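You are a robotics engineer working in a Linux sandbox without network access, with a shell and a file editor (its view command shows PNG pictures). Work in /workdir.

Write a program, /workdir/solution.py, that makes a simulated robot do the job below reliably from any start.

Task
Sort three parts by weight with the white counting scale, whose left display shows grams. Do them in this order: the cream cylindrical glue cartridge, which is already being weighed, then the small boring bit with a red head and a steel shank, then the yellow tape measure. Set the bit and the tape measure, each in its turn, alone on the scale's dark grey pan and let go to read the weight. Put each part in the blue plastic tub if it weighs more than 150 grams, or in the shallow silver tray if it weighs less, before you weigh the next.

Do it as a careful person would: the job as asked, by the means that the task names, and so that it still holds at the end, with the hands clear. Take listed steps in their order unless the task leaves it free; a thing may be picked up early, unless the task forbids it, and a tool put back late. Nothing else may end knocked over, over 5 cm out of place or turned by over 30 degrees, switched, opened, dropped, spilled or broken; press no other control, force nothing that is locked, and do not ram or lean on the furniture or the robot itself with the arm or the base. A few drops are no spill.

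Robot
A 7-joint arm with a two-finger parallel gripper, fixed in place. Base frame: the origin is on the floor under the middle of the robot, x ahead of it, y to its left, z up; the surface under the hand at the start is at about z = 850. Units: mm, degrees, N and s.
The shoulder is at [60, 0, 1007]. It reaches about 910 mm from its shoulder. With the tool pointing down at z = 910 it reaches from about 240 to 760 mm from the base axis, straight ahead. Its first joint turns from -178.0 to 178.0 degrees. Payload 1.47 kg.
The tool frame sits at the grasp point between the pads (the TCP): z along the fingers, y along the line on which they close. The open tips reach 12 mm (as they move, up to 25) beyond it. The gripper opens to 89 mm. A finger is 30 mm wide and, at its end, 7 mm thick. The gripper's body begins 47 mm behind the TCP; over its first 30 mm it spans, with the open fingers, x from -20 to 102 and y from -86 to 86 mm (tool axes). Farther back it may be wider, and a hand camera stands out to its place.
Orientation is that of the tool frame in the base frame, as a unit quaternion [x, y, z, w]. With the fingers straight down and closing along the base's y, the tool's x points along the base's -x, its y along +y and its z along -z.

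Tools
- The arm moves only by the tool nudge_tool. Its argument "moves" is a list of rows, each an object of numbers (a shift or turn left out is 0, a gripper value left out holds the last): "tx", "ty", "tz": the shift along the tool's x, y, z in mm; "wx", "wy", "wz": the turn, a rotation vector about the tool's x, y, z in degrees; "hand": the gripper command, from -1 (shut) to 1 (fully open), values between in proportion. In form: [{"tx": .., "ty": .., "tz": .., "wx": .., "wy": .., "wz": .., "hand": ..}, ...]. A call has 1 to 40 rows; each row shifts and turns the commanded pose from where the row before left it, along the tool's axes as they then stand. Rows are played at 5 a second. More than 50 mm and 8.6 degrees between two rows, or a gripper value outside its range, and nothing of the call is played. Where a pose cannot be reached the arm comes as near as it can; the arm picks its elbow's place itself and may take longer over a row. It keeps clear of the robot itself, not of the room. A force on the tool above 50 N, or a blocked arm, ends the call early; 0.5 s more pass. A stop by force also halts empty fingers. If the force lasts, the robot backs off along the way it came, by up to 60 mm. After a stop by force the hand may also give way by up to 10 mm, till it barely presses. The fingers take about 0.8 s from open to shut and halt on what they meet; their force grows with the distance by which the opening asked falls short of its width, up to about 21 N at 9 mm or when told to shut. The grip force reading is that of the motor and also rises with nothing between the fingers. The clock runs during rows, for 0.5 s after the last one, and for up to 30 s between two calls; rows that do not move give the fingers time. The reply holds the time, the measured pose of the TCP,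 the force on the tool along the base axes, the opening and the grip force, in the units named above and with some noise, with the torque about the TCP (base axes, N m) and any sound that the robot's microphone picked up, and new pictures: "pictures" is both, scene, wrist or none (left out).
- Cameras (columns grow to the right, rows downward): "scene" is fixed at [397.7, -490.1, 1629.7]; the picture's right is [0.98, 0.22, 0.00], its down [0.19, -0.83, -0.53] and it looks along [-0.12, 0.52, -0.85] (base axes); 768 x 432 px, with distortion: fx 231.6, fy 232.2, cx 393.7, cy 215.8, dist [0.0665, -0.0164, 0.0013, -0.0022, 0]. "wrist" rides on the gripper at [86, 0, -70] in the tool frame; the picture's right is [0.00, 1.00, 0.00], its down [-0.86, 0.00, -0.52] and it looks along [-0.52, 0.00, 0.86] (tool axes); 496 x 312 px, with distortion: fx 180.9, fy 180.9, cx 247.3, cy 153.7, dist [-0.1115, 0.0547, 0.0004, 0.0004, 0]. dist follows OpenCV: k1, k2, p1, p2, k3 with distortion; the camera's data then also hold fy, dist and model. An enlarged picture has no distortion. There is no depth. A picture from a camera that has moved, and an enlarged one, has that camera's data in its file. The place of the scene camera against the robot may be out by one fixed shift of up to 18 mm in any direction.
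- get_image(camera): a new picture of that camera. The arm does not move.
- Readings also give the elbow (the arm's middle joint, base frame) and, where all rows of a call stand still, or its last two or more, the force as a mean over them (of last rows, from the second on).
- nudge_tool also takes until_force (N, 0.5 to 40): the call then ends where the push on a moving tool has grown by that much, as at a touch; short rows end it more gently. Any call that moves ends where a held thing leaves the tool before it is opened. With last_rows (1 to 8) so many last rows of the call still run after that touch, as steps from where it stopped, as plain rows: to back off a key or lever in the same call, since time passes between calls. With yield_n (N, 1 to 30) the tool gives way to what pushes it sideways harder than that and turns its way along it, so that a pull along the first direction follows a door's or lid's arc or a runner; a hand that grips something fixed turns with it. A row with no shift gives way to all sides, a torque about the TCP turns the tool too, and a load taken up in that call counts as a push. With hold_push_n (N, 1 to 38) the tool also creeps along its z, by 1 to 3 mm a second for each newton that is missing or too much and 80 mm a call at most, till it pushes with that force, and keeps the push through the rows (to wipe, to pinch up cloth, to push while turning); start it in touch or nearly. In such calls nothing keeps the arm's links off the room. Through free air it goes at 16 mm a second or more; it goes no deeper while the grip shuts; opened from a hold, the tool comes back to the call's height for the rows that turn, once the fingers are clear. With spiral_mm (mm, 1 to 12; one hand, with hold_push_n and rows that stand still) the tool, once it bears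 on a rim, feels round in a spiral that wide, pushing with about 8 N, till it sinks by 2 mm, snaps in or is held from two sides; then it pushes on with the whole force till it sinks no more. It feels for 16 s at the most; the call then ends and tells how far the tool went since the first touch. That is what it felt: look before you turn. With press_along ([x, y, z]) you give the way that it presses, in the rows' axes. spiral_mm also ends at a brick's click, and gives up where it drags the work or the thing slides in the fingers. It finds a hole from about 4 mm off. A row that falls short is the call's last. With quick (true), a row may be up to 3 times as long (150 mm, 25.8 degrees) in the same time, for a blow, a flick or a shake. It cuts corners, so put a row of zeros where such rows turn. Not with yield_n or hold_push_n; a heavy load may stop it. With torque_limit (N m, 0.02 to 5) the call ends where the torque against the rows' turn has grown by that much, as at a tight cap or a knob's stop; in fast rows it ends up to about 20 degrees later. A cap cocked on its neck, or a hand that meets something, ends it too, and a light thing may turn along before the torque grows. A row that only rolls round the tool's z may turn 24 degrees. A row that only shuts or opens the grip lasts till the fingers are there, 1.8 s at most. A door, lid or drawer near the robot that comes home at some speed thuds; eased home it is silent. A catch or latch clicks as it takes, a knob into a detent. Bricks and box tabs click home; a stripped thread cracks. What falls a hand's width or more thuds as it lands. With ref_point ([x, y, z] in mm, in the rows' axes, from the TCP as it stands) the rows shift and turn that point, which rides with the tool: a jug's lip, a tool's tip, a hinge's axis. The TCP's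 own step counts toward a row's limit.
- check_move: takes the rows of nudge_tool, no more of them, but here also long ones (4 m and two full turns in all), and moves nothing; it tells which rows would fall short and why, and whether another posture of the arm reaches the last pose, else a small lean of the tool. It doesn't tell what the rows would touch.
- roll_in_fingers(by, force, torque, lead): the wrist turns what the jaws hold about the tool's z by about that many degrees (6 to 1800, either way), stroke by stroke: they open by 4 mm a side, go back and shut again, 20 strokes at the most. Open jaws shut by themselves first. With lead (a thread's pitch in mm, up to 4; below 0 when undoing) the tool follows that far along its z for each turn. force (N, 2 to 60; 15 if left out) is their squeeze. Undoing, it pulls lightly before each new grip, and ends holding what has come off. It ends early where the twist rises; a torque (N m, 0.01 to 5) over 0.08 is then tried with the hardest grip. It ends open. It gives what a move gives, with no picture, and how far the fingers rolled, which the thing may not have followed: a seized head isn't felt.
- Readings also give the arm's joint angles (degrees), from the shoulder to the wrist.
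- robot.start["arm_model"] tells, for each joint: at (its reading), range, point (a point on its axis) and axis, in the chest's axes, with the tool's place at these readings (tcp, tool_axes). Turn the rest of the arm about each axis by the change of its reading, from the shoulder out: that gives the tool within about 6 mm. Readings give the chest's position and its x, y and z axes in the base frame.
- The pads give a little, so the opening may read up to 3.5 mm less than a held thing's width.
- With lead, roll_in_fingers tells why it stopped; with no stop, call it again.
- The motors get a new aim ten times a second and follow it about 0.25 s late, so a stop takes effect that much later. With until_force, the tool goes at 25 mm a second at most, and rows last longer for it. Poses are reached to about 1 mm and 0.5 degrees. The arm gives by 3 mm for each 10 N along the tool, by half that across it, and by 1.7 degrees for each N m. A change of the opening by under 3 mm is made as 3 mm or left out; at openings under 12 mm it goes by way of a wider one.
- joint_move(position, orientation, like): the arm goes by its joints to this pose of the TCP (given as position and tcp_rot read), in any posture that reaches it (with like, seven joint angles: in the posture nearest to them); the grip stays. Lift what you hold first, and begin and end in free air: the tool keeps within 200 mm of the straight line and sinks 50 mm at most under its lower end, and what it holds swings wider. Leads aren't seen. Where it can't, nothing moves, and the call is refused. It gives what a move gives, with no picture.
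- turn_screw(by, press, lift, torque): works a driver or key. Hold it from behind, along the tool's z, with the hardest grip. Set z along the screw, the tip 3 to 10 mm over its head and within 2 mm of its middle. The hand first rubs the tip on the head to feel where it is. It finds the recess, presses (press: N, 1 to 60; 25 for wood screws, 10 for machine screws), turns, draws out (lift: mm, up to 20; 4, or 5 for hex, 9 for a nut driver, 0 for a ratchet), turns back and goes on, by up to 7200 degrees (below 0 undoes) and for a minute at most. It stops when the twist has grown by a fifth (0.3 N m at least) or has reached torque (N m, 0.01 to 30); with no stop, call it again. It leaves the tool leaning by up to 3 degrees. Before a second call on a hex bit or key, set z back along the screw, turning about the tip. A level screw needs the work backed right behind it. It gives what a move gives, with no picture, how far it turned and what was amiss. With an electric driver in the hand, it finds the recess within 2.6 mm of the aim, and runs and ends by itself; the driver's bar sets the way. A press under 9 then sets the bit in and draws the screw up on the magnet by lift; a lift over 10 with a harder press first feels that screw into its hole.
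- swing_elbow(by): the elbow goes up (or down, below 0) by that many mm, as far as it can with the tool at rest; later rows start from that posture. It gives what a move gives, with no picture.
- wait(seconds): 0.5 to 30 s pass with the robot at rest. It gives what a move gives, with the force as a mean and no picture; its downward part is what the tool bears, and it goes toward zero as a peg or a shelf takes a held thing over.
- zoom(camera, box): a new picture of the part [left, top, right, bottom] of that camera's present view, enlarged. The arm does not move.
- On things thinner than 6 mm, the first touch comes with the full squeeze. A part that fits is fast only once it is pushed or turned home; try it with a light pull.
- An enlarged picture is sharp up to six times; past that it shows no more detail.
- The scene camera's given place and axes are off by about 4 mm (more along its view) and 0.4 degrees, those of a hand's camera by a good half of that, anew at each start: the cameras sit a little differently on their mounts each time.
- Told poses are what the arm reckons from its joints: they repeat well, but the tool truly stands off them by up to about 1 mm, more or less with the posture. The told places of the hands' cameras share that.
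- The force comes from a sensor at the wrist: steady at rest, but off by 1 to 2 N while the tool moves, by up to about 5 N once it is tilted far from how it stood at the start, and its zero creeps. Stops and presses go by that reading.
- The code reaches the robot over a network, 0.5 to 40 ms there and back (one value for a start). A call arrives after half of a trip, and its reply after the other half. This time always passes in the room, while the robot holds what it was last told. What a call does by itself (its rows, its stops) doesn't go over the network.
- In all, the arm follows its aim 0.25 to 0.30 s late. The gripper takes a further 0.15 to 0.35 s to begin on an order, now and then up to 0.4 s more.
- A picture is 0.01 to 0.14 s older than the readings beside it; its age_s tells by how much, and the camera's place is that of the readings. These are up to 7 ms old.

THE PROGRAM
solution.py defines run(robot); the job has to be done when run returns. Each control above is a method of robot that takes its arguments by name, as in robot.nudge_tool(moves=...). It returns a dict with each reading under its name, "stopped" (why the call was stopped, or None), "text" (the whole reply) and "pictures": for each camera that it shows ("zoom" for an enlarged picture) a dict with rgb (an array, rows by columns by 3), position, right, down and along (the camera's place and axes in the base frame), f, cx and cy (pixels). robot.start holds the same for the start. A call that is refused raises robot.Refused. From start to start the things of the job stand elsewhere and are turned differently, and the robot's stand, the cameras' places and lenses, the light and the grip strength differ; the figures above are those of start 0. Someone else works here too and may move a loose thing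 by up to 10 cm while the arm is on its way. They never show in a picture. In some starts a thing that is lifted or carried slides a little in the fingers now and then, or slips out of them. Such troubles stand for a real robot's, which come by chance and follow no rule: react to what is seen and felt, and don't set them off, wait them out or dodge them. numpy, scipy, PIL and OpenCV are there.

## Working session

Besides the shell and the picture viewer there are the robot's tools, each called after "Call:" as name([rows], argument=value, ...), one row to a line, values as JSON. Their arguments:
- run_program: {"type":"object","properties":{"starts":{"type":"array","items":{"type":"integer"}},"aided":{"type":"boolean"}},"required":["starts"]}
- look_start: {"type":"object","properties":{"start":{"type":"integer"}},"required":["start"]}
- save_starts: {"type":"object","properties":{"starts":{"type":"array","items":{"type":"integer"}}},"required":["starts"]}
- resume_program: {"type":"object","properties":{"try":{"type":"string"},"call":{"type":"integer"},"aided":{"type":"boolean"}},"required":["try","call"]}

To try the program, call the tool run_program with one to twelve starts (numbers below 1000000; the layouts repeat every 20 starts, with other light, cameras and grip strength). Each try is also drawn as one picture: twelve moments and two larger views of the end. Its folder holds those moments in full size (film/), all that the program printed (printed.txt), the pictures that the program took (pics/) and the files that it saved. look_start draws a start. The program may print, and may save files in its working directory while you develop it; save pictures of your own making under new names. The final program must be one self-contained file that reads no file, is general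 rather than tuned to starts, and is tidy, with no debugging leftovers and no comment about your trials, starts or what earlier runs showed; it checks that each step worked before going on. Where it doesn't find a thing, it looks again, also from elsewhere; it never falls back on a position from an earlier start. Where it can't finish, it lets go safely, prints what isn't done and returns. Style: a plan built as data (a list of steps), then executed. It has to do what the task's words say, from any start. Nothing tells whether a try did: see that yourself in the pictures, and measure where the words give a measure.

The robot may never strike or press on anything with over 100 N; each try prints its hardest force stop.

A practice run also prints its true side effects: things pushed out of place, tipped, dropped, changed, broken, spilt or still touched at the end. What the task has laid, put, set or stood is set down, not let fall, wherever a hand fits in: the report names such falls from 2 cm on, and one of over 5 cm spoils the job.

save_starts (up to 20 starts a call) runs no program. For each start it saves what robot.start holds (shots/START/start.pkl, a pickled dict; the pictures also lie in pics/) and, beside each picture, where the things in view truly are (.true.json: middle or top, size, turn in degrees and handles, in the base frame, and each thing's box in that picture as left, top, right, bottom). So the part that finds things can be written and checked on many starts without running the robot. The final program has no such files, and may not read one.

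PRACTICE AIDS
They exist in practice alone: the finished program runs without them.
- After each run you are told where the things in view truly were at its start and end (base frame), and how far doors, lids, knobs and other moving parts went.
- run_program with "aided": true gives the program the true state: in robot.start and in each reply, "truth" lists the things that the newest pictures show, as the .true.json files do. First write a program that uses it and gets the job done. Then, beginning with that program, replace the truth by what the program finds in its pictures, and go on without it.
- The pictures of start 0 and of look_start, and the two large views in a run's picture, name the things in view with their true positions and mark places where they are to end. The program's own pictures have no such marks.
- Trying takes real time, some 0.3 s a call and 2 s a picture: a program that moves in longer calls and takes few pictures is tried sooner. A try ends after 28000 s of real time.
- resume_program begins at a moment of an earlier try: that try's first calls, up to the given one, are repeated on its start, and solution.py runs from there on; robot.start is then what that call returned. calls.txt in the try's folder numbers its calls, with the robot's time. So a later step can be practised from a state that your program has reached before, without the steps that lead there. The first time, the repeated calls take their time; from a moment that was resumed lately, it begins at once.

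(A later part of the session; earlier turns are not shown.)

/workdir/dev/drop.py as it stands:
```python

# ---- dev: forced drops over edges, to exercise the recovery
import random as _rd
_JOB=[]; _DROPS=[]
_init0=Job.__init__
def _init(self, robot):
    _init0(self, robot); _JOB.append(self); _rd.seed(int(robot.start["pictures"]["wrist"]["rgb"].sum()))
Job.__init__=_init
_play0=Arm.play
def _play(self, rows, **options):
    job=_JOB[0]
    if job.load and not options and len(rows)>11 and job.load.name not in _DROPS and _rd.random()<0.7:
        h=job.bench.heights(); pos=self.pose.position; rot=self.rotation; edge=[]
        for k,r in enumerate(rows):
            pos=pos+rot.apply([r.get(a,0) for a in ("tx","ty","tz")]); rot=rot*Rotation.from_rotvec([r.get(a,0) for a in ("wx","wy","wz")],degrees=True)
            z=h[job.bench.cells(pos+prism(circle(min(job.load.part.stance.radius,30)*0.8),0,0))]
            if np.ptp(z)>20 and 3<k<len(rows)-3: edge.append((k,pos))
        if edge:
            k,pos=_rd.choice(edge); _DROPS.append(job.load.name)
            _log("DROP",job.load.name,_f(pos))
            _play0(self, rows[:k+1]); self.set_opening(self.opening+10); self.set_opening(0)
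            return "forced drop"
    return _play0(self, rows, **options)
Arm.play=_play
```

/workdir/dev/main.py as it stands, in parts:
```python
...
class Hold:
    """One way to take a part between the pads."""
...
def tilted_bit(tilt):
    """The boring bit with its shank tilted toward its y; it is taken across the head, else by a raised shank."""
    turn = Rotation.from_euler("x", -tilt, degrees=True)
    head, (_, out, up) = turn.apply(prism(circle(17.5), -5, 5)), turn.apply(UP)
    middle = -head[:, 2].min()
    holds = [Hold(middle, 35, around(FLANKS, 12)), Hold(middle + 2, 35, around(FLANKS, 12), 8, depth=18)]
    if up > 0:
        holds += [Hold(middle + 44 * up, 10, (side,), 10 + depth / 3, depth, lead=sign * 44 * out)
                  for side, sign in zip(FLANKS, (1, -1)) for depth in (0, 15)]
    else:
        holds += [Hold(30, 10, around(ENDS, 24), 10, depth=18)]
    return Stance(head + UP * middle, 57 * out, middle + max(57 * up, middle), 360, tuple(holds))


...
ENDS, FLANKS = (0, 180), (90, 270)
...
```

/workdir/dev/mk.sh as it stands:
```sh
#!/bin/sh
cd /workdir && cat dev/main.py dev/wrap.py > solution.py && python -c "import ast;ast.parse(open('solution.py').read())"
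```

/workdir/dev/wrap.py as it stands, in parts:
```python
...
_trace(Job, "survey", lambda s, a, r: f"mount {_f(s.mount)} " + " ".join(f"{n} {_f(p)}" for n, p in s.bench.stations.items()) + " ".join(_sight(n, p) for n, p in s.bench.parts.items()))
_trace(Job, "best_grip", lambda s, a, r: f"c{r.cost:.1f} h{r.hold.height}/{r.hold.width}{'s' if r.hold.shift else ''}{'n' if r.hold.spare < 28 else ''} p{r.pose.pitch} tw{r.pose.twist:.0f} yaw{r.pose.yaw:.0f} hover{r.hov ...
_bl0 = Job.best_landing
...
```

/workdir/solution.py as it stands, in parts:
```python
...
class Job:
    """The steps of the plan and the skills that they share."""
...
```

```bash
cd /workdir; sed -n '168,188p' runs/038_start3414/calls.txt; cat > dev/resume_bit.py <<'EOF'


# ---- dev: begin with the bit fallen
PLAN = [("survey", None), ("sort", "boring bit")]
_init1 = Job.__init__
def _init2(self, robot):
    pics = {c: robot.get_image(camera=c)["pictures"][c] for c in ("wrist", "scene")}
    robot.start = dict(robot.start, pictures=pics)
    _init1(self, robot)
    self.grams = {"boring bit": 90}
    self.fallen = {"boring bit"}
Job.__init__ = _init2
EOF
sh dev/mk.sh; cat dev/resume_bit.py >> solution.py
```

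```text
168 320.9 s nudge_tool
169 320.9 s get_image
170 324.1 s nudge_tool
171 324.1 s get_image
172 326.7 s nudge_tool
173 326.7 s get_image
174 329.2 s nudge_tool
175 330.6 s nudge_tool
176 332.2 s nudge_tool
177 335.0 s nudge_tool
178 337.1 s nudge_tool
179 339.1 s nudge_tool
180 341.0 s nudge_tool
181 342.4 s nudge_tool
182 344.0 s nudge_tool
183 345.6 s nudge_tool
184 347.6 s wait
185 349.8 s nudge_tool
186 349.8 s get_image
187 352.6 s nudge_tool
188 352.6 s get_image
```

Call:
resume_program(try="038_start3414", call=186)

```text
start 3414: the program ran to its end; ended at 664 s after 147 calls; force stops 0; side effects: none; picture: runs/040_start3414/film.png
truly, at the start (base frame, mm): glue cartridge middle [551.0, 149.0, 967.0], turned 114.0 degrees; picking tub middle [636.0, -159.0, 885.0], turned -4.0 degrees; hinge boring bit middle [465.0, 494.0, 881.0], turned 169.0 degrees; scale pan top [690.0, 100.0, 936.0], turned -90.0 degrees; drip tray middle [554.0, -450.0, 870.0], turned -100.0 degrees; tape measure middle [398.0, -139.0, 867.0], turned 172.0 degrees; tare button middle [490.0, 190.0, 944.0], slid to -0.0 (shut 0.0, open 4.0); piece weight dial middle [438.0, 0.0, 895.0], turned to -0.0 degrees (shut -60.0, open 60.0)
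truly, at the end (base frame, mm): glue cartridge middle [689.0, -162.0, 884.0], turned 87.0 degrees; picking tub middle [636.0, -162.0, 885.0], turned -4.0 degrees; hinge boring bit middle [569.0, -455.0, 885.0], turned -50.0 degrees; scale pan top [690.0, 100.0, 936.0], turned -90.0 degrees; drip tray middle [554.0, -450.0, 870.0], turned -100.0 degrees; tape measure middle [398.0, -139.0, 867.0], turned 172.0 degrees
truly, parts that move: tare button slides from 0 (shut) to 4 (open) mm: -0 at the start, -0 to -0 on the way, -0 at the end; piece weight dial turns from -60 (shut) to 60 (open) degrees: -0 at the start, -0 to -0 on the way, -0 at the end; scale pan slides from -2 (shut) to 8 (open) mm: 0.1 at the start, -0 to 0.2 on the way, -0 at the end; print button slides from 0 (shut) to 4 (open) mm: -0 at the start, -0 to -0 on the way, -0 at the end; printer lid turns from 0 (shut) to 95 (open) degrees: -0 at the start, -0 to -0 on the way, -0 at the end; repair wax stick drawer slides from 0 (shut) to 440 (open) mm: 0 at the start, 0 to 0 on the way, 0 at the end; gauge plunger slides from 0 (shut) to 45 (open) mm: -0 at the start, -0 to -0 on the way, -0 at the end; third bottom right small parts cabinet drawer slides from 0 (shut) to 125 (open) mm: 0 at the start, 0 to 0 on the way, 0 at the end
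trying again: the fingers met something on the way down
trying again: the fingers met something on the way down
trying again: the fingers met something on the way down
```

```bash
cd /workdir; grep -v -E "get_image|wait rows" runs/040_start3414/log.txt | sed -n '22,400p' | grep -E "^[<>P]|uf=[0-9]|rows=1 " | cut -c1-150
```

```text
< seen v1 tape s0 [ 400.7 -139.3  850.   168.7] m0.91
< seen v1 tape s0 [ 400.1 -136.7  850.   171.9] m0.84
< seen v1 tape None
< seen v1 tape None
< survey mount [ 1.5 -1.4 -2.7  0.2  0.1 -0.2] scale [650.9  99.2 850.    0.1] tub [ 638.7 -159.9  850.   175.9] tray [ 556.5 -451.6  850.    79.5]glu
> sort boring bit
> locate boring bit
< seen v1 bori s0 [685.9 -56.5 850.    0. ] m0.64
> approach boring bit tray
> locate boring bit
< seen v1 bori None
< seen v2 bori s3 [680.7 -55.8 902.9  -8.1] m0.88
> best_grip boring bit tray
< best_grip c72.6 h15.90990257669732/35s p0 tw88 yaw82 hover1004
> look_round 
> best_grip boring bit tray
< best_grip c72.6 h15.90990257669732/35s p0 tw88 yaw82 hover1004
< seen v1 bori s0 [682.  -42.1 936.    0. ] m0.62
> locate boring bit
< seen v1 bori None
< seen v2 bori s3 [680.8 -55.2 902.9 348.7] m0.87
> pick boring bit
   #32 nudge_tool rows=1 uf=None t=407.2 p=[ 679.7  -62.9 1003.9] w=62.8 F=[ 0.1 -0.8 -0.2] j=[15, 34, -32, 68, 17, 82, -97]  
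   #34 nudge_tool rows=15 uf=5 t=412.5 p=[680.4 -63.3 940.1] w=63.2 F=[-0.2 -0.8  1.4] j=[17, 36, -32, 77, 19, 73, -99] stopped in row 15: the force o
PRINT trying again: the fingers met something on the way down
> recover 
   #35 nudge_tool rows=1 uf=None t=413.6 p=[680.1 -63.1 939.7] w=81.2 F=[ 0.1 -0.8  0.2] j=[17, 36, -32, 77, 19, 73, -99]  
   #37 nudge_tool rows=1 uf=None t=416.8 p=[680.  -63.2 996.2] w=88.8 F=[ 0.  -0.7 -0.1] j=[15, 34, -32, 69, 18, 81, -97]  
> inspect tub
> locate boring bit
< seen v1 bori s1 [690.  -59.7 850.  217.5] m0.54
< seen v2 bori s3 [682.1 -55.5 902.5   7.9] m0.85
> approach boring bit tray
> best_grip boring bit tray
< best_grip c73.6 h15.90990257669732/35s p0 tw-88 yaw266 hover1004
> look_round 
< seen v1 bori None
> locate boring bit
< seen v1 bori None
< seen v2 bori s3 [682.1 -55.5 901.1   7.8] m0.84
> pick boring bit
   #52 nudge_tool rows=1 uf=None t=449.1 p=[ 681.8  -62.  1003.4] w=62.8 F=[ 0.  -0.6  0. ] j=[-10, 32, 6, 68, -3, 81, 90]  
   #54 nudge_tool rows=15 uf=5 t=454.2 p=[681.7 -62.6 940.3] w=62.8 F=[-0.7 -0.8  1. ] j=[-10, 32, 6, 77, -3, 71, 90] stopped in row 15: the force on 
PRINT trying again: the fingers met something on the way down
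> recover 
   #55 nudge_tool rows=1 uf=None t=455.6 p=[681.7 -62.6 940.2] w=80.8 F=[-0.1 -0.9  0.4] j=[-10, 32, 6, 77, -3, 71, 90]  
   #57 nudge_tool rows=1 uf=None t=459.0 p=[682.  -62.4 995.7] w=88.8 F=[-0.2 -0.8 -0.2] j=[-9, 32, 5, 69, -3, 79, 90]  
> inspect tub
> locate boring bit
< seen v1 bori None
< seen v2 bori s3 [682.9 -55.4 900.3 336.2] m0.84
> approach boring bit tray
> best_grip boring bit tray
< best_grip c102.3 h15.90990257669732/35 p40 tw84 yaw438 hover1001
> look_round 
< seen v1 bori None
> locate boring bit
< seen v1 bori None
< seen v2 bori s3 [682.9 -55.6 900.2 335.2] m0.81
> pick boring bit
   #72 nudge_tool rows=1 uf=None t=489.4 p=[ 680.6  -67.5 1001.6] w=62.8 F=[-0.3 -1.3 -0.6] j=[118, -57, -104, 75, -16, 75, -78]  
   #74 nudge_tool rows=15 uf=5 t=494.5 p=[680.4 -68.3 944.2] w=62.8 F=[-0.3 -1.1  0.7] j=[116, -61, -106, 80, -18, 69, -79] stopped in row 15: the for
PRINT trying again: the fingers met something on the way down
> recover 
   #75 nudge_tool rows=1 uf=None t=495.7 p=[680.5 -68.3 944.3] w=80.8 F=[-0.2 -0.9 -0.2] j=[117, -61, -106, 80, -18, 70, -79]  
   #77 nudge_tool rows=1 uf=None t=498.8 p=[ 679.9  -67.9 1000.3] w=88.8 F=[ 0.1 -1.2 -0.8] j=[118, -58, -103, 75, -17, 76, -77]  
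> inspect tub
> locate boring bit
> straighten 
< seen v1 bori None
< seen v2 bori s4 [683.7 -55.8 904.8 -10.4] m0.80
> approach boring bit tray
> locate boring bit
< seen v1 bori None
< seen v2 bori s4 [683.2 -55.8 906.5 -12.2] m0.76
< seen v3 bori s4 [681.5 -55.2 913.1 -20.4] m0.71
< seen v4 bori s4 [681.3 -55.2 912.9 -17.4] m0.71
> best_grip boring bit tray
< best_grip c17.1 h51.8049011452581/10 p0 tw-104 yaw253 hover1021
> look_round 
< seen v1 bori s1 [685.2 -41.3 850.  344.6] m0.63
> locate boring bit
< seen v1 bori None
< seen v2 bori s4 [683.3 -55.5 905.3 -11.5] m0.82
> best_grip boring bit tray
< best_grip c52.9 h51.8049011452581/10 p20 tw82 yaw78 hover1014
> look_round 
< seen v1 bori s0 [684.4 -45.5 936.    0. ] m0.72
> locate boring bit
< seen v1 bori None
< seen v2 bori s4 [683.4 -55.7 905.3 -13.4] m0.79
< seen v3 bori s4 [681.8 -55.1 912.1 -20.3] m0.71
< seen v4 bori s4 [681.5 -55.3 912.6 -14.7] m0.72
> best_grip boring bit tray
< best_grip c17.0 h51.8049011452581/10 p0 tw-101 yaw255 hover1021
> look_round 
< seen v1 bori s1 [684.1 -40.8 850.  345.2] m0.67
> locate boring bit
< seen v1 bori None
< seen v2 bori s4 [683.6 -55.6 905.9 -15.1] m0.79
< seen v3 bori s4 [682.4 -55.3 910.3 -16.4] m0.75
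< seen v4 bori s4 [681.9 -55.5 911.4 -12. ] m0.76
> pick boring bit
   #127 nudge_tool rows=1 uf=None t=627.9 p=[ 686.   -36.9 1021. ] w=38.0 F=[ 0.2 -0.7  0.2] j=[17, 37, -34, 62, 20, 87, 92]  
   #129 nudge_tool rows=9 uf=5 t=631.8 p=[686.9 -37.2 978.1] w=38.0 F=[ 0.1 -0.9  0.3] j=[19, 36, -34, 71, 20, 78, 91]  
   #130 nudge_tool rows=1 uf=None t=633.2 p=[686.9 -37.1 978.3] w=10.0 F=[ 0.2 -0.8  0.1] j=[19, 36, -34, 71, 20, 78, 91]  
> place tray
< placement c0.0 p0 tw0 [ 542.8 -439.   919.8] hover987
> still_there tray
< still_there True
> lower 
   #134 nudge_tool rows=31 uf=2.5 t=645.6 p=[ 542.3 -438.8  930.3] w=10.0 F=[-0.3 -0.7 -0.1] j=[-25, 42, -28, 67, 19, 76, -9] stopped in row 21: the f
   #135 nudge_tool rows=12 uf=2.5 t=646.7 p=[ 542.4 -439.   930.1] w=10.0 F=[-0.3 -0.3  0.1] j=[-25, 42, -28, 67, 19, 75, -10] stopped in row 3: the f
   #136 nudge_tool rows=1 uf=None t=647.9 p=[ 542.3 -439.   930.1] w=28.0 F=[-0.1 -0.7 -0. ] j=[-25, 42, -28, 67, 19, 75, -10]  
   #138 nudge_tool rows=1 uf=None t=651.0 p=[ 542.4 -438.6  953.8] w=88.8 F=[-0.2 -0.8  0.1] j=[-26, 42, -28, 64, 19, 79, -9]  
> inspect tray
> locate boring bit
< seen v1 bori s0 [ 569.4 -456.8  853.     0. ] m0.96
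> finish 
> recover 
   #143 nudge_tool rows=1 uf=None t=657.1 p=[ 508.  -409.   995.4] w=88.8 F=[-0.2 -0.9 -0.2] j=[-12, 10, -32, 110, 9, 36, -6]  
   #145 nudge_tool rows=1 uf=None t=659.5 p=[ 508.2 -408.9  995.4] w=88.8 F=[-0.3 -0.8 -0.2] j=[-12, 10, -32, 110, 10, 36, -7]  
```

```bash
cd /workdir/dev; python - <<'EOF'
s=open('main.py').read()
def rep(a,b,n=1):
    global s
    assert s.count(a)==n,(a,s.count(a))
    s=s.replace(a,b)
rep('''        holds += [Hold(middle + 44 * up, 10, (side,), 10 + depth / 3, depth, lead=sign * 44 * out)
                  for side, sign in zip(FLANKS, (1, -1)) for depth in (0, 15)]
''','''        holds += [Hold(middle + along * up, 10, (side,), 10 + depth / 3, depth, lead=sign * along * out)
                  for side, sign in zip(FLANKS, (1, -1)) for along, depth in ((42, 0), (46, 10), (50, 18))]
''')
open('main.py','w').write(s)
w=open('wrap.py').read().replace("h{r.hold.height}/","h{r.hold.height:.0f}d{r.hold.depth}/")
open('wrap.py','w').write(w)
EOF
cd ..; sh dev/mk.sh; cat dev/resume_bit.py >> solution.py
```

```text
(no output)
```

Call:
resume_program(try="038_start3414", call=186)

```text
start 3414: the program ran to its end; ended at 444 s after 49 calls; force stops 0; side effects: none; picture: runs/041_start3414/film.png
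truly, at the start (base frame, mm): glue cartridge middle [551.0, 149.0, 967.0], turned 114.0 degrees; picking tub middle [636.0, -159.0, 885.0], turned -4.0 degrees; hinge boring bit middle [465.0, 494.0, 881.0], turned 169.0 degrees; scale pan top [690.0, 100.0, 936.0], turned -90.0 degrees; drip tray middle [554.0, -450.0, 870.0], turned -100.0 degrees; tape measure middle [398.0, -139.0, 867.0], turned 172.0 degrees; tare button middle [490.0, 190.0, 944.0], slid to -0.0 (shut 0.0, open 4.0); piece weight dial middle [438.0, 0.0, 895.0], turned to -0.0 degrees (shut -60.0, open 60.0)
truly, at the end (base frame, mm): glue cartridge middle [689.0, -161.0, 884.0], turned 87.0 degrees; picking tub middle [636.0, -161.0, 885.0], turned -4.0 degrees; hinge boring bit middle [556.0, -490.0, 885.0], turned -85.0 degrees; scale pan top [690.0, 100.0, 936.0], turned -90.0 degrees; drip tray middle [554.0, -450.0, 870.0], turned -100.0 degrees; tape measure middle [398.0, -139.0, 867.0], turned 172.0 degrees
truly, parts that move: tare button slides from 0 (shut) to 4 (open) mm: -0 at the start, -0 to -0 on the way, -0 at the end; piece weight dial turns from -60 (shut) to 60 (open) degrees: -0 at the start, -0 to -0 on the way, -0 at the end; scale pan slides from -2 (shut) to 8 (open) mm: 0 at the start, 0 to 0 on the way, -0 at the end; print button slides from 0 (shut) to 4 (open) mm: -0 at the start, -0 to -0 on the way, -0 at the end; printer lid turns from 0 (shut) to 95 (open) degrees: -0 at the start, -0 to -0 on the way, -0 at the end; repair wax stick drawer slides from 0 (shut) to 440 (open) mm: 0 at the start, 0 to 0 on the way, 0 at the end; third bottom right small parts cabinet drawer slides from 0 (shut) to 125 (open) mm: 0 at the start, 0 to 0 on the way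, 0 at the end; third bottom third small parts cabinet drawer slides from 0 (shut) to 125 (open) mm: 0 at the start, 0 to 0 on the way, 0 at the end
```

```bash
cd /workdir; grep -v -E "get_image|wait rows" runs/041_start3414/log.txt | sed -n '27,400p' | grep -E "^[<>P]|uf=[0-9]|rows=1 " | cut -c1-150; sh dev/mk.sh; cat dev/drop.py >> solution.py; sed -i 's/_rd.random()<0.7:/_rd.random()<0.85:/' solution.py
```

```text
> sort boring bit
> locate boring bit
< seen v1 bori None
< seen v2 bori s3 [680.6 -55.9 900.8  -6.8] m0.88
> approach boring bit tray
> best_grip boring bit tray
< best_grip c17.9 h51d18/10 p0 tw-95 yaw263 hover1002
> look_round 
> best_grip boring bit tray
< best_grip c17.9 h51d18/10 p0 tw-95 yaw263 hover1002
< seen v1 bori s1 [676.9 -43.3 850.  340.5] m0.57
> locate boring bit
< seen v1 bori None
< seen v2 bori s3 [680.4 -55.5 902.4  -8.9] m0.87
> pick boring bit
   #30 nudge_tool rows=1 uf=None t=406.7 p=[ 685.3  -21.4 1001.7] w=38.4 F=[ 0.1 -0.6 -0.2] j=[-14, 33, 19, 67, -10, 81, 100]  
   #32 nudge_tool rows=7 uf=5 t=410.2 p=[684.4 -21.1 969.6] w=38.4 F=[ 0.  -0.9  0.1] j=[-14, 33, 18, 73, -10, 76, 101]  
   #33 nudge_tool rows=1 uf=None t=411.8 p=[684.7 -21.  970.6] w=10.0 F=[ 0.  -0.9 -0.1] j=[-14, 33, 18, 73, -10, 76, 101]  
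> place tray
< placement c0.4 p0 tw-14 [ 531.7 -451.2  922.3] hover989
> still_there tray
< still_there True
> lower 
   #37 nudge_tool rows=31 uf=2.5 t=425.4 p=[ 531.4 -451.6  922.9] w=10.0 F=[ 0.3 -1.3  0.2] j=[-53, 40, 15, 68, -10, 73, 18] stopped in row 24: the fo
   #38 nudge_tool rows=1 uf=None t=426.8 p=[ 531.4 -451.6  922.9] w=28.0 F=[ 0.1 -1.2 -0. ] j=[-53, 40, 15, 68, -10, 73, 18]  
   #40 nudge_tool rows=1 uf=None t=430.2 p=[ 531.6 -451.5  945.8] w=88.8 F=[ 0.1 -0.8 -0.5] j=[-53, 40, 14, 65, -9, 76, 18]  
> inspect tray
> locate boring bit
< seen v1 bori s0 [ 556.5 -491.8  853.     0. ] m0.98
> finish 
> recover 
   #45 nudge_tool rows=1 uf=None t=436.3 p=[ 505.1 -436.7  990.8] w=88.8 F=[-0.1 -0.8 -0.7] j=[-57, 13, 14, 107, -5, 36, 3]  
   #47 nudge_tool rows=1 uf=None t=438.7 p=[ 505.1 -436.7  990.8] w=88.8 F=[-0.1 -0.8 -0.6] j=[-57, 13, 14, 107, -5, 36, 3]  
```

Call:
run_program(starts=[3818,5001,5003,5005,5006,5008,5011,5013,5014,5016], aided=true)

```text
start 3818: the program ran to its end; ended at 1082 s after 563 calls; force stops 0; side effects: none; picture: runs/042_start3818/film.png
truly, at the start (base frame, mm): glue cartridge middle [737.0, 190.0, 966.0], turned -24.0 degrees; picking tub middle [670.0, -180.0, 885.0], turned -180.0 degrees; hinge boring bit middle [422.0, 500.0, 881.0], turned -102.0 degrees; scale pan top [690.0, 100.0, 936.0], turned -90.0 degrees; drip tray middle [646.0, -543.0, 870.0], turned -105.0 degrees; tape measure middle [419.0, -211.0, 867.0], turned 83.0 degrees; tare button middle [490.0, 190.0, 944.0], slid to -0.0 (shut 0.0, open 4.0); piece weight dial middle [438.0, 0.0, 895.0], turned to -0.0 degrees (shut -60.0, open 60.0)
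truly, at the end (base frame, mm): glue cartridge middle [673.0, -258.0, 884.0], turned 8.0 degrees; picking tub middle [642.0, -221.0, 885.0], turned 163.0 degrees; hinge boring bit middle [650.0, -540.0, 885.0], turned 137.0 degrees; scale pan top [690.0, 100.0, 936.0], turned -90.0 degrees; drip tray middle [646.0, -543.0, 870.0], turned -105.0 degrees; tape measure middle [598.0, -202.0, 871.0], turned 37.0 degrees; piece weight dial middle [438.0, 0.0, 895.0], turned to -0.0 degrees (shut -60.0, open 60.0); scale pan middle [690.0, 100.0, 930.0], slid to -0.0 (shut -2.0, open 8.0); counting scale middle [650.0, 100.0, 894.0], turned -90.0 degrees; tare button middle [490.0, 190.0, 944.0], slid to -0.0 (shut 0.0, open 4.0)
truly, parts that move: tare button slides from 0 (shut) to 4 (open) mm: -0 at the start, -0 to -0 on the way, -0 at the end; piece weight dial turns from -60 (shut) to 60 (open) degrees: -0 at the start, -0 to -0 on the way, -0 at the end; scale pan slides from -2 (shut) to 8 (open) mm: 0.2 at the start, -0 to 0.3 on the way, -0 at the end; print button slides from 0 (shut) to 4 (open) mm: -0 at the start, -0 to -0 on the way, -0 at the end; printer lid turns from 0 (shut) to 95 (open) degrees: -0 at the start, -0 to -0 on the way, -0 at the end; third bottom second small parts cabinet drawer slides from 0 (shut) to 125 (open) mm: 0 at the start, 0 to 0 on the way, 0 at the end; repair wax stick drawer slides from 0 (shut) to 440 (open) mm: 0 at the start, 0 to 0 on the way, 0 at the end; third bottom right small parts cabinet drawer slides from 0 (shut) to 125 (open) mm: 0 at the start, 0 to 0 on the way, 0 at the end
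glue cartridge: 197 g, for the tub
the glue cartridge fell out of the fingers
trying again: forced drop
the glue cartridge fell out of the fingers
trying again: stopped in row 24: the held thing left the tool; the commanded pose is now the measured one
trying again: the fingers met something on the way down
trying again: the fingers met something on the way down
trying again: the tub came along
trying again: the fingers met something on the way down
trying again: the fingers met something on the way down
trying again: the fingers met something on the way down
trying again: the tub came along
trying again: the fingers met something on the way down
the boring bit fell out of the fingers
trying again: forced drop
boring bit: 90 g, for the tray
the boring bit fell out of the fingers
trying again: stopped in row 6: the held thing left the tool; the commanded pose is now the measured one
the tape measure fell out of the fingers
trying again: stopped in row 6: the held thing left the tool; the commanded pose is now the measured one
the tape measure fell out of the fingers
trying again: forced drop
tape measure: 200 g, for the tub

start 5001: the program ran to its end; ended at 375 s after 206 calls; force stops 0; side effects: none; picture: runs/042_start5001/film.png
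truly, at the start (base frame, mm): glue cartridge middle [599.0, 107.0, 966.0], turned 4.0 degrees; picking tub middle [640.0, -190.0, 885.0], turned 87.0 degrees; hinge boring bit middle [400.0, 518.0, 881.0], turned -43.0 degrees; scale pan top [690.0, 100.0, 936.0], turned -90.0 degrees; drip tray middle [545.0, -500.0, 870.0], turned -63.0 degrees; tape measure middle [368.0, -339.0, 867.0], turned -87.0 degrees; piece weight dial middle [438.0, 0.0, 895.0], turned to -0.0 degrees (shut -60.0, open 60.0); tare button middle [490.0, 190.0, 944.0], slid to -0.0 (shut 0.0, open 4.0)
truly, at the end (base frame, mm): glue cartridge middle [637.0, -230.0, 885.0], turned 118.0 degrees; picking tub middle [639.0, -180.0, 885.0], turned 85.0 degrees; hinge boring bit middle [534.0, -472.0, 885.0], turned 153.0 degrees; scale pan top [690.0, 100.0, 936.0], turned -90.0 degrees; drip tray middle [545.0, -500.0, 870.0], turned -63.0 degrees; tape measure middle [644.0, -130.0, 871.0], turned -62.0 degrees; piece weight dial middle [438.0, 0.0, 895.0], turned to -0.0 degrees (shut -60.0, open 60.0)
truly, parts that move: piece weight dial turns from -60 (shut) to 60 (open) degrees: -0 at the start, -0 to -0 on the way, -0 at the end; tare button slides from 0 (shut) to 4 (open) mm: -0 at the start, -0 to -0 on the way, -0 at the end; scale pan slides from -2 (shut) to 8 (open) mm: 0.2 at the start, -0 to 0.2 on the way, -0 at the end; print button slides from 0 (shut) to 4 (open) mm: -0 at the start, -0 to -0 on the way, -0 at the end; printer lid turns from 0 (shut) to 95 (open) degrees: -0 at the start, -0 to -0 on the way, -0 at the end; repair wax stick drawer slides from 0 (shut) to 440 (open) mm: 0 at the start, 0 to 0 on the way, 0 at the end
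glue cartridge: 197 g, for the tub
the glue cartridge fell out of the fingers
trying again: forced drop
the boring bit fell out of the fingers
trying again: forced drop
boring bit: 90 g, for the tray
tape measure: 200 g, for the tub

start 5003: the program ran to its end; ended at 600 s after 347 calls; force stops 0; side effects: none; picture: runs/042_start5003/film.png
truly, at the start (base frame, mm): glue cartridge middle [692.0, 232.0, 966.0], turned -167.0 degrees; picking tub middle [720.0, -130.0, 885.0], turned -180.0 degrees; hinge boring bit middle [469.0, 433.0, 881.0], turned -89.0 degrees; scale pan top [740.0, 150.0, 936.0], turned -90.0 degrees; drip tray middle [607.0, -365.0, 870.0], turned -152.0 degrees; tape measure middle [435.0, -50.0, 867.0], turned 85.0 degrees; piece weight dial middle [488.0, 50.0, 895.0], turned to -0.0 degrees (shut -60.0, open 60.0)
truly, at the end (base frame, mm): glue cartridge middle [655.0, -181.0, 884.0], turned -71.0 degrees; picking tub middle [727.0, -164.0, 885.0], turned -178.0 degrees; hinge boring bit middle [628.0, -388.0, 866.0], turned -115.0 degrees; scale pan top [740.0, 150.0, 936.0], turned -90.0 degrees; drip tray middle [607.0, -373.0, 870.0], turned -155.0 degrees; tape measure middle [777.0, -182.0, 871.0], turned 136.0 degrees; piece weight dial middle [488.0, 50.0, 895.0], turned to -0.0 degrees (shut -60.0, open 60.0); tare button middle [540.0, 240.0, 944.0], slid to -0.0 (shut 0.0, open 4.0); scale pan middle [740.0, 150.0, 930.0], slid to -0.0 (shut -2.0, open 8.0); counting scale middle [700.0, 150.0, 894.0], turned -90.0 degrees
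truly, parts that move: piece weight dial turns from -60 (shut) to 60 (open) degrees: -0 at the start, -0 to -0 on the way, -0 at the end; tare button slides from 0 (shut) to 4 (open) mm: -0 at the start, -0 to -0 on the way, -0 at the end; scale pan slides from -2 (shut) to 8 (open) mm: 0.2 at the start, -0 to 0.3 on the way, -0 at the end; print button slides from 0 (shut) to 4 (open) mm: -0 at the start, -0 to -0 on the way, -0 at the end; printer lid turns from 0 (shut) to 95 (open) degrees: -0 at the start, -0 to -0 on the way, -0 at the end; repair wax stick drawer slides from 0 (shut) to 440 (open) mm: 0 at the start, 0 to 0 on the way, 0 at the end; third bottom right small parts cabinet drawer slides from 0 (shut) to 125 (open) mm: 0 at the start, 0 to 0 on the way, 0 at the end; third bottom third small parts cabinet drawer slides from 0 (shut) to 125 (open) mm: 0 at the start, 0 to 0 on the way, 0 at the end
glue cartridge: 197 g, for the tub
the glue cartridge fell out of the fingers
trying again: forced drop
the boring bit fell out of the fingers
trying again: forced drop
boring bit: 90 g, for the tray
the tape measure fell out of the fingers
trying again: stopped in row 7: the held thing left the tool; the commanded pose is now the measured one
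the tape measure fell out of the fingers
trying again: forced drop
the tape measure fell out of the fingers
trying again: stopped in row 7: the held thing left the tool; the commanded pose is now the measured one
tape measure: 200 g, for the tub
the tape measure fell out of the fingers
trying again: stopped in row 7: the held thing left the tool; the commanded pose is now the measured one

start 5005: the program ran to its end; ended at 447 s after 242 calls; force stops 0; side effects: none; picture: runs/042_start5005/film.png
truly, at the start (base frame, mm): glue cartridge middle [543.0, 112.0, 966.0], turned -134.0 degrees; picking tub middle [620.0, -130.0, 885.0], turned -180.0 degrees; hinge boring bit middle [429.0, 454.0, 881.0], turned -177.0 degrees; scale pan top [640.0, 150.0, 936.0], turned -90.0 degrees; drip tray middle [526.0, -430.0, 870.0], turned 50.0 degrees; tape measure middle [337.0, -1.0, 867.0], turned -58.0 degrees; tare button middle [440.0, 240.0, 944.0], slid to -0.0 (shut 0.0, open 4.0); print button middle [554.0, 465.0, 931.0], slid to -0.0 (shut 0.0, open 4.0); piece weight dial middle [388.0, 50.0, 895.0], turned to -0.0 degrees (shut -60.0, open 60.0); counting scale middle [600.0, 150.0, 894.0], turned -90.0 degrees; scale pan middle [640.0, 150.0, 930.0], slid to 0.2 (shut -2.0, open 8.0); printer lid middle [669.0, 520.0, 966.0], turned to -0.0 degrees (shut 0.0, open 95.0)
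truly, at the end (base frame, mm): glue cartridge middle [572.0, -126.0, 884.0], turned -103.0 degrees; picking tub middle [620.0, -127.0, 885.0], turned 180.0 degrees; hinge boring bit middle [529.0, -430.0, 885.0], turned 25.0 degrees; scale pan top [640.0, 150.0, 936.0], turned -90.0 degrees; drip tray middle [526.0, -430.0, 870.0], turned 50.0 degrees; tape measure middle [671.0, -126.0, 871.0], turned 65.0 degrees; piece weight dial middle [388.0, 50.0, 895.0], turned to -0.4 degrees (shut -60.0, open 60.0)
truly, parts that move: tare button slides from 0 (shut) to 4 (open) mm: -0 at the start, -0 to -0 on the way, -0 at the end; print button slides from 0 (shut) to 4 (open) mm: -0 at the start, -0 to -0 on the way, -0 at the end; piece weight dial turns from -60 (shut) to 60 (open) degrees: -0 at the start, -0.5 to -0 on the way, -0.4 at the end; scale pan slides from -2 (shut) to 8 (open) mm: 0.2 at the start, -0 to 0.2 on the way, -0 at the end; printer lid turns from 0 (shut) to 95 (open) degrees: -0 at the start, -0 to -0 on the way, -0 at the end; third bottom right small parts cabinet drawer slides from 0 (shut) to 125 (open) mm: 0 at the start, 0 to 0 on the way, 0 at the end; third bottom third small parts cabinet drawer slides from 0 (shut) to 125 (open) mm: 0 at the start, 0 to 0 on the way, 0 at the end; third third right small parts cabinet drawer slides from 0 (shut) to 125 (open) mm: 0 at the start, 0 to 0 on the way, 0 at the end
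glue cartridge: 197 g, for the tub
the glue cartridge fell out of the fingers
trying again: stopped in row 7: the held thing left the tool; the commanded pose is now the measured one
the glue cartridge fell out of the fingers
trying again: forced drop
the boring bit fell out of the fingers
trying again: forced drop
boring bit: 90 g, for the tray
the tape measure fell out of the fingers
trying again: forced drop
tape measure: 200 g, for the tub

start 5006: the program ran to its end; ended at 479 s after 250 calls; force stops 0; side effects: none; picture: runs/042_start5006/film.png
truly, at the start (base frame, mm): glue cartridge middle [741.0, 191.0, 966.0], turned -136.0 degrees; picking tub middle [674.0, -165.0, 885.0], turned 12.0 degrees; hinge boring bit middle [492.0, 523.0, 881.0], turned -44.0 degrees; scale pan top [740.0, 150.0, 936.0], turned -90.0 degrees; drip tray middle [570.0, -503.0, 870.0], turned 171.0 degrees; tape measure middle [464.0, -320.0, 867.0], turned 27.0 degrees; piece weight dial middle [488.0, 50.0, 895.0], turned to -0.0 degrees (shut -60.0, open 60.0); tare button middle [540.0, 240.0, 944.0], slid to -0.0 (shut 0.0, open 4.0)
truly, at the end (base frame, mm): glue cartridge middle [720.0, -157.0, 885.0], turned 105.0 degrees; picking tub middle [674.0, -165.0, 885.0], turned 12.0 degrees; hinge boring bit middle [589.0, -520.0, 866.0], turned -5.0 degrees; scale pan top [740.0, 150.0, 936.0], turned -90.0 degrees; drip tray middle [570.0, -503.0, 870.0], turned 171.0 degrees; tape measure middle [624.0, -175.0, 871.0], turned 166.0 degrees; piece weight dial middle [488.0, 50.0, 895.0], turned to -0.0 degrees (shut -60.0, open 60.0)
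truly, parts that move: piece weight dial turns from -60 (shut) to 60 (open) degrees: -0 at the start, -0 to -0 on the way, -0 at the end; tare button slides from 0 (shut) to 4 (open) mm: -0 at the start, -0 to -0 on the way, -0 at the end; scale pan slides from -2 (shut) to 8 (open) mm: 0.2 at the start, -0 to 0.2 on the way, -0 at the end; print button slides from 0 (shut) to 4 (open) mm: -0 at the start, -0 to -0 on the way, -0 at the end; printer lid turns from 0 (shut) to 95 (open) degrees: -0 at the start, -0 to -0 on the way, -0 at the end; third bottom third small parts cabinet drawer slides from 0 (shut) to 125 (open) mm: 0 at the start, 0 to 0 on the way, 0 at the end; repair wax stick drawer slides from 0 (shut) to 440 (open) mm: 0 at the start, 0 to 0 on the way, 0 at the end; gauge plunger slides from 0 (shut) to 45 (open) mm: -0 at the start, -0 to -0 on the way, -0 at the end
glue cartridge: 197 g, for the tub
the glue cartridge fell out of the fingers
trying again: forced drop
the boring bit fell out of the fingers
trying again: forced drop
boring bit: 90 g, for the tray
the tape measure fell out of the fingers
trying again: forced drop
tape measure: 200 g, for the tub

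start 5008: the program ran to its end; ended at 433 s after 228 calls; force stops 0; side effects: none; picture: runs/042_start5008/film.png
truly, at the start (base frame, mm): glue cartridge middle [786.0, 86.0, 966.0], turned 30.0 degrees; picking tub middle [670.0, -180.0, 885.0], turned -180.0 degrees; hinge boring bit middle [390.0, 424.0, 881.0], turned -119.0 degrees; scale pan top [690.0, 100.0, 936.0], turned -90.0 degrees; drip tray middle [598.0, -411.0, 870.0], turned -69.0 degrees; tape measure middle [471.0, -121.0, 867.0], turned -33.0 degrees; tare button middle [490.0, 190.0, 944.0], slid to -0.0 (shut 0.0, open 4.0); print button middle [604.0, 415.0, 931.0], slid to -0.0 (shut 0.0, open 4.0); piece weight dial middle [438.0, 0.0, 895.0], turned to -0.0 degrees (shut -60.0, open 60.0)
truly, at the end (base frame, mm): glue cartridge middle [638.0, -198.0, 884.0], turned -17.0 degrees; picking tub middle [684.0, -219.0, 885.0], turned 156.0 degrees; hinge boring bit middle [581.0, -396.0, 866.0], turned -147.0 degrees; scale pan top [690.0, 100.0, 936.0], turned -90.0 degrees; drip tray middle [594.0, -418.0, 870.0], turned -68.0 degrees; tape measure middle [730.0, -239.0, 887.0], turned 11.0 degrees; piece weight dial middle [438.0, 0.0, 895.0], turned to -0.0 degrees (shut -60.0, open 60.0)
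truly, parts that move: tare button slides from 0 (shut) to 4 (open) mm: -0 at the start, -0 to -0 on the way, -0 at the end; print button slides from 0 (shut) to 4 (open) mm: -0 at the start, -0 to -0 on the way, -0 at the end; piece weight dial turns from -60 (shut) to 60 (open) degrees: -0 at the start, -0 to -0 on the way, -0 at the end; scale pan slides from -2 (shut) to 8 (open) mm: 0.2 at the start, -0 to 0.2 on the way, -0 at the end; printer lid turns from 0 (shut) to 95 (open) degrees: -0 at the start, -0 to -0 on the way, -0 at the end; third bottom third small parts cabinet drawer slides from 0 (shut) to 125 (open) mm: 0 at the start, 0 to 0 on the way, 0 at the end; third bottom right small parts cabinet drawer slides from 0 (shut) to 125 (open) mm: 0 at the start, 0 to 0 on the way, 0 at the end; third bottom second small parts cabinet drawer slides from 0 (shut) to 125 (open) mm: 0 at the start, 0 to 0 on the way, 0 at the end
glue cartridge: 197 g, for the tub
the glue cartridge fell out of the fingers
trying again: forced drop
the boring bit fell out of the fingers
trying again: forced drop
boring bit: 90 g, for the tray
the tape measure fell out of the fingers
trying again: forced drop
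tape measure: 200 g, for the tub

start 5011: the program ran to its end; ended at 400 s after 215 calls; force stops 0; side effects: kit tub was pushed out of place; picture: runs/042_start5011/film.png
truly, at the start (base frame, mm): glue cartridge middle [648.0, 65.0, 966.0], turned -82.0 degrees; picking tub middle [620.0, -180.0, 885.0], turned -180.0 degrees; hinge boring bit middle [305.0, 557.0, 881.0], turned -94.0 degrees; scale pan top [640.0, 100.0, 936.0], turned -90.0 degrees; drip tray middle [435.0, -454.0, 870.0], turned -48.0 degrees; tape measure middle [342.0, -144.0, 867.0], turned -118.0 degrees; tare button middle [440.0, 190.0, 944.0], slid to -0.0 (shut 0.0, open 4.0); piece weight dial middle [388.0, 0.0, 895.0], turned to -0.0 degrees (shut -60.0, open 60.0); print button middle [554.0, 415.0, 931.0], slid to -0.0 (shut 0.0, open 4.0); counting scale middle [600.0, 100.0, 894.0], turned -90.0 degrees; scale pan middle [640.0, 100.0, 930.0], slid to 0.2 (shut -2.0, open 8.0)
truly, at the end (base frame, mm): glue cartridge middle [563.0, -292.0, 884.0], turned -121.0 degrees; picking tub middle [610.0, -310.0, 885.0], turned 162.0 degrees; hinge boring bit middle [447.0, -476.0, 866.0], turned -28.0 degrees; scale pan top [640.0, 100.0, 936.0], turned -90.0 degrees; drip tray middle [435.0, -454.0, 870.0], turned -47.0 degrees; tape measure middle [661.0, -327.0, 871.0], turned -60.0 degrees; piece weight dial middle [388.0, 0.0, 895.0], turned to -0.0 degrees (shut -60.0, open 60.0); scale pan middle [640.0, 100.0, 930.0], slid to -0.0 (shut -2.0, open 8.0)
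truly, parts that move: tare button slides from 0 (shut) to 4 (open) mm: -0 at the start, -0 to -0 on the way, -0 at the end; piece weight dial turns from -60 (shut) to 60 (open) degrees: -0 at the start, -0 to -0 on the way, -0 at the end; print button slides from 0 (shut) to 4 (open) mm: -0 at the start, -0 to -0 on the way, -0 at the end; scale pan slides from -2 (shut) to 8 (open) mm: 0.2 at the start, -0 to 0.2 on the way, -0 at the end; third bottom right small parts cabinet drawer slides from 0 (shut) to 125 (open) mm: 0 at the start, 0 to 0 on the way, 0 at the end; third bottom third small parts cabinet drawer slides from 0 (shut) to 125 (open) mm: 0 at the start, 0 to 0 on the way, 0 at the end; third third right small parts cabinet drawer slides from 0 (shut) to 125 (open) mm: 0 at the start, 0 to 0 on the way, 0 at the end; third third third small parts cabinet drawer slides from 0 (shut) to 125 (open) mm: 0 at the start, 0 to 0 on the way, 0 at the end
glue cartridge: 197 g, for the tub
the glue cartridge fell out of the fingers
trying again: forced drop
the boring bit fell out of the fingers
trying again: forced drop
boring bit: 90 g, for the tray
the tape measure fell out of the fingers
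trying again: forced drop
tape measure: 200 g, for the tub

start 5013: the program ran to its end; ended at 693 s after 405 calls; force stops 0; side effects: tape on the floor; picture: runs/042_start5013/film.png
truly, at the start (base frame, mm): glue cartridge middle [528.0, 694.0, 966.0], turned -55.0 degrees; picking tub middle [641.0, 180.0, 885.0], turned 35.0 degrees; hinge boring bit middle [32.0, 713.0, 881.0], turned -100.0 degrees; scale pan top [453.0, 594.0, 936.0], turned -45.0 degrees; drip tray middle [856.0, 0.0, 870.0], turned 63.0 degrees; tape measure middle [345.0, 272.0, 867.0], turned 112.0 degrees; piece weight dial middle [345.0, 345.0, 895.0], turned to -0.0 degrees (shut -60.0, open 60.0); tare button middle [247.0, 516.0, 944.0], slid to -0.0 (shut 0.0, open 4.0)
truly, at the end (base frame, mm): glue cartridge middle [676.0, 214.0, 884.0], turned -56.0 degrees; picking tub middle [637.0, 184.0, 885.0], turned 35.0 degrees; hinge boring bit middle [881.0, 2.0, 866.0], turned 88.0 degrees; scale pan top [453.0, 594.0, 936.0], turned -45.0 degrees; drip tray middle [856.0, 0.0, 870.0], turned 63.0 degrees; tare button middle [247.0, 516.0, 944.0], slid to -0.0 (shut 0.0, open 4.0); print button middle [169.0, 756.0, 931.0], slid to -0.0 (shut 0.0, open 4.0); piece weight dial middle [345.0, 345.0, 895.0], turned to 0.0 degrees (shut -60.0, open 60.0)
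truly, parts that move: piece weight dial turns from -60 (shut) to 60 (open) degrees: -0 at the start, -0 to -0 on the way, 0 at the end; tare button slides from 0 (shut) to 4 (open) mm: -0 at the start, -0 to -0 on the way, -0 at the end; scale pan slides from -2 (shut) to 8 (open) mm: 0.2 at the start, -0 to 0.2 on the way, -0 at the end; print button slides from 0 (shut) to 4 (open) mm: -0 at the start, -0 to -0 on the way, -0 at the end; third bottom third small parts cabinet drawer slides from 0 (shut) to 125 (open) mm: 0 at the start, 0 to 0 on the way, 0 at the end; third bottom second small parts cabinet drawer slides from 0 (shut) to 125 (open) mm: 0 at the start, 0 to 0 on the way, 0 at the end; third bottom right small parts cabinet drawer slides from 0 (shut) to 125 (open) mm: 0 at the start, 0 to 0 on the way, 0 at the end; third bottom left small parts cabinet drawer slides from 0 (shut) to 125 (open) mm: 0 at the start, 0 to 0 on the way, 0 at the end
glue cartridge: 197 g, for the tub
the glue cartridge fell out of the fingers
trying again: forced drop
the boring bit fell out of the fingers
trying again: forced drop
boring bit: 90 g, for the tray
the tape measure fell out of the fingers
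trying again: forced drop
trying again: the arm fell short
trying again: the arm fell short
trying again: the arm fell short
trying again: the arm fell short
trying again: the arm fell short
trying again: the arm fell short
trying again: the arm fell short
trying again: the arm fell short
trying again: the arm fell short
trying again: the arm fell short
not set down again after its fall: tape measure
trying again: the arm fell short
stopped: too many failed attempts
not done: weigh tape measure, sort tape measure, confirm

start 5014: the program ran to its end; ended at 426 s after 234 calls; force stops 0; side effects: none; picture: runs/042_start5014/film.png
truly, at the start (base frame, mm): glue cartridge middle [551.0, 149.0, 967.0], turned 114.0 degrees; picking tub middle [636.0, -159.0, 885.0], turned -4.0 degrees; hinge boring bit middle [465.0, 494.0, 881.0], turned 169.0 degrees; scale pan top [690.0, 100.0, 936.0], turned -90.0 degrees; drip tray middle [554.0, -450.0, 870.0], turned -100.0 degrees; tape measure middle [398.0, -139.0, 867.0], turned 172.0 degrees; tare button middle [490.0, 190.0, 944.0], slid to -0.0 (shut 0.0, open 4.0)
truly, at the end (base frame, mm): glue cartridge middle [685.0, -161.0, 884.0], turned 86.0 degrees; picking tub middle [636.0, -159.0, 885.0], turned -4.0 degrees; hinge boring bit middle [573.0, -467.0, 866.0], turned 50.0 degrees; scale pan top [690.0, 100.0, 936.0], turned -90.0 degrees; drip tray middle [554.0, -450.0, 870.0], turned -100.0 degrees; tape measure middle [585.0, -153.0, 871.0], turned -151.0 degrees; piece weight dial middle [438.0, 0.0, 895.0], turned to -0.0 degrees (shut -60.0, open 60.0)
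truly, parts that move: tare button slides from 0 (shut) to 4 (open) mm: -0 at the start, -0 to -0 on the way, -0 at the end; piece weight dial turns from -60 (shut) to 60 (open) degrees: -0 at the start, -0 to -0 on the way, -0 at the end; scale pan slides from -2 (shut) to 8 (open) mm: 0.1 at the start, -0 to 0.2 on the way, -0 at the end; print button slides from 0 (shut) to 4 (open) mm: -0 at the start, -0 to -0 on the way, -0 at the end; printer lid turns from 0 (shut) to 95 (open) degrees: -0 at the start, -0 to -0 on the way, -0 at the end; third bottom third small parts cabinet drawer slides from 0 (shut) to 125 (open) mm: 0 at the start, 0 to 0 on the way, 0 at the end; gauge plunger slides from 0 (shut) to 45 (open) mm: -0 at the start, -0 to -0 on the way, -0 at the end; door roller drawer slides from 0 (shut) to 440 (open) mm: 0 at the start, 0 to 0 on the way, 0 at the end
glue cartridge: 200 g, for the tub
the boring bit fell out of the fingers
trying again: forced drop
boring bit: 90 g, for the tray
the tape measure fell out of the fingers
trying again: forced drop
tape measure: 200 g, for the tub
the tape measure fell out of the fingers
trying again: stopped in row 6: the held thing left the tool; the commanded pose is now the measured one

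start 5016: the program ran to its end; ended at 366 s after 202 calls; force stops 0; side effects: none; picture: runs/042_start5016/film.png
truly, at the start (base frame, mm): glue cartridge middle [570.0, 164.0, 966.0], turned -154.0 degrees; picking tub middle [670.0, -130.0, 885.0], turned -180.0 degrees; hinge boring bit middle [569.0, 341.0, 881.0], turned -113.0 degrees; scale pan top [690.0, 150.0, 936.0], turned -90.0 degrees; drip tray middle [577.0, -609.0, 870.0], turned 34.0 degrees; tape measure middle [364.0, -217.0, 867.0], turned 145.0 degrees
truly, at the end (base frame, mm): glue cartridge middle [618.0, -129.0, 884.0], turned 161.0 degrees; picking tub middle [670.0, -130.0, 885.0], turned -180.0 degrees; hinge boring bit middle [592.0, -629.0, 866.0], turned 32.0 degrees; scale pan top [690.0, 150.0, 936.0], turned -90.0 degrees; drip tray middle [577.0, -609.0, 870.0], turned 34.0 degrees; tape measure middle [710.0, -129.0, 871.0], turned 138.0 degrees; piece weight dial middle [438.0, 50.0, 895.0], turned to -0.0 degrees (shut -60.0, open 60.0); scale pan middle [690.0, 150.0, 930.0], slid to -0.0 (shut -2.0, open 8.0); counting scale middle [650.0, 150.0, 894.0], turned -90.0 degrees; tare button middle [490.0, 240.0, 944.0], slid to -0.0 (shut 0.0, open 4.0)
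truly, parts that move: piece weight dial turns from -60 (shut) to 60 (open) degrees: -0 at the start, -0 to -0 on the way, -0 at the end; scale pan slides from -2 (shut) to 8 (open) mm: 0.2 at the start, -0 to 0.3 on the way, -0 at the end; tare button slides from 0 (shut) to 4 (open) mm: -0 at the start, -0 to -0 on the way, -0 at the end; print button slides from 0 (shut) to 4 (open) mm: -0 at the start, -0 to -0 on the way, -0 at the end; printer lid turns from 0 (shut) to 95 (open) degrees: -0 at the start, -0 to -0 on the way, -0 at the end; repair wax stick drawer slides from 0 (shut) to 440 (open) mm: 0 at the start, 0 to 0 on the way, 0 at the end; third bottom right small parts cabinet drawer slides from 0 (shut) to 125 (open) mm: 0 at the start, 0 to 0 on the way, 0 at the end; third bottom third small parts cabinet drawer slides from 0 (shut) to 125 (open) mm: 0 at the start, 0 to 0 on the way, 0 at the end
glue cartridge: 200 g, for the tub
the boring bit fell out of the fingers
trying again: forced drop
boring bit: 90 g, for the tray
the tape measure fell out of the fingers
trying again: forced drop
tape measure: 200 g, for the tub
```

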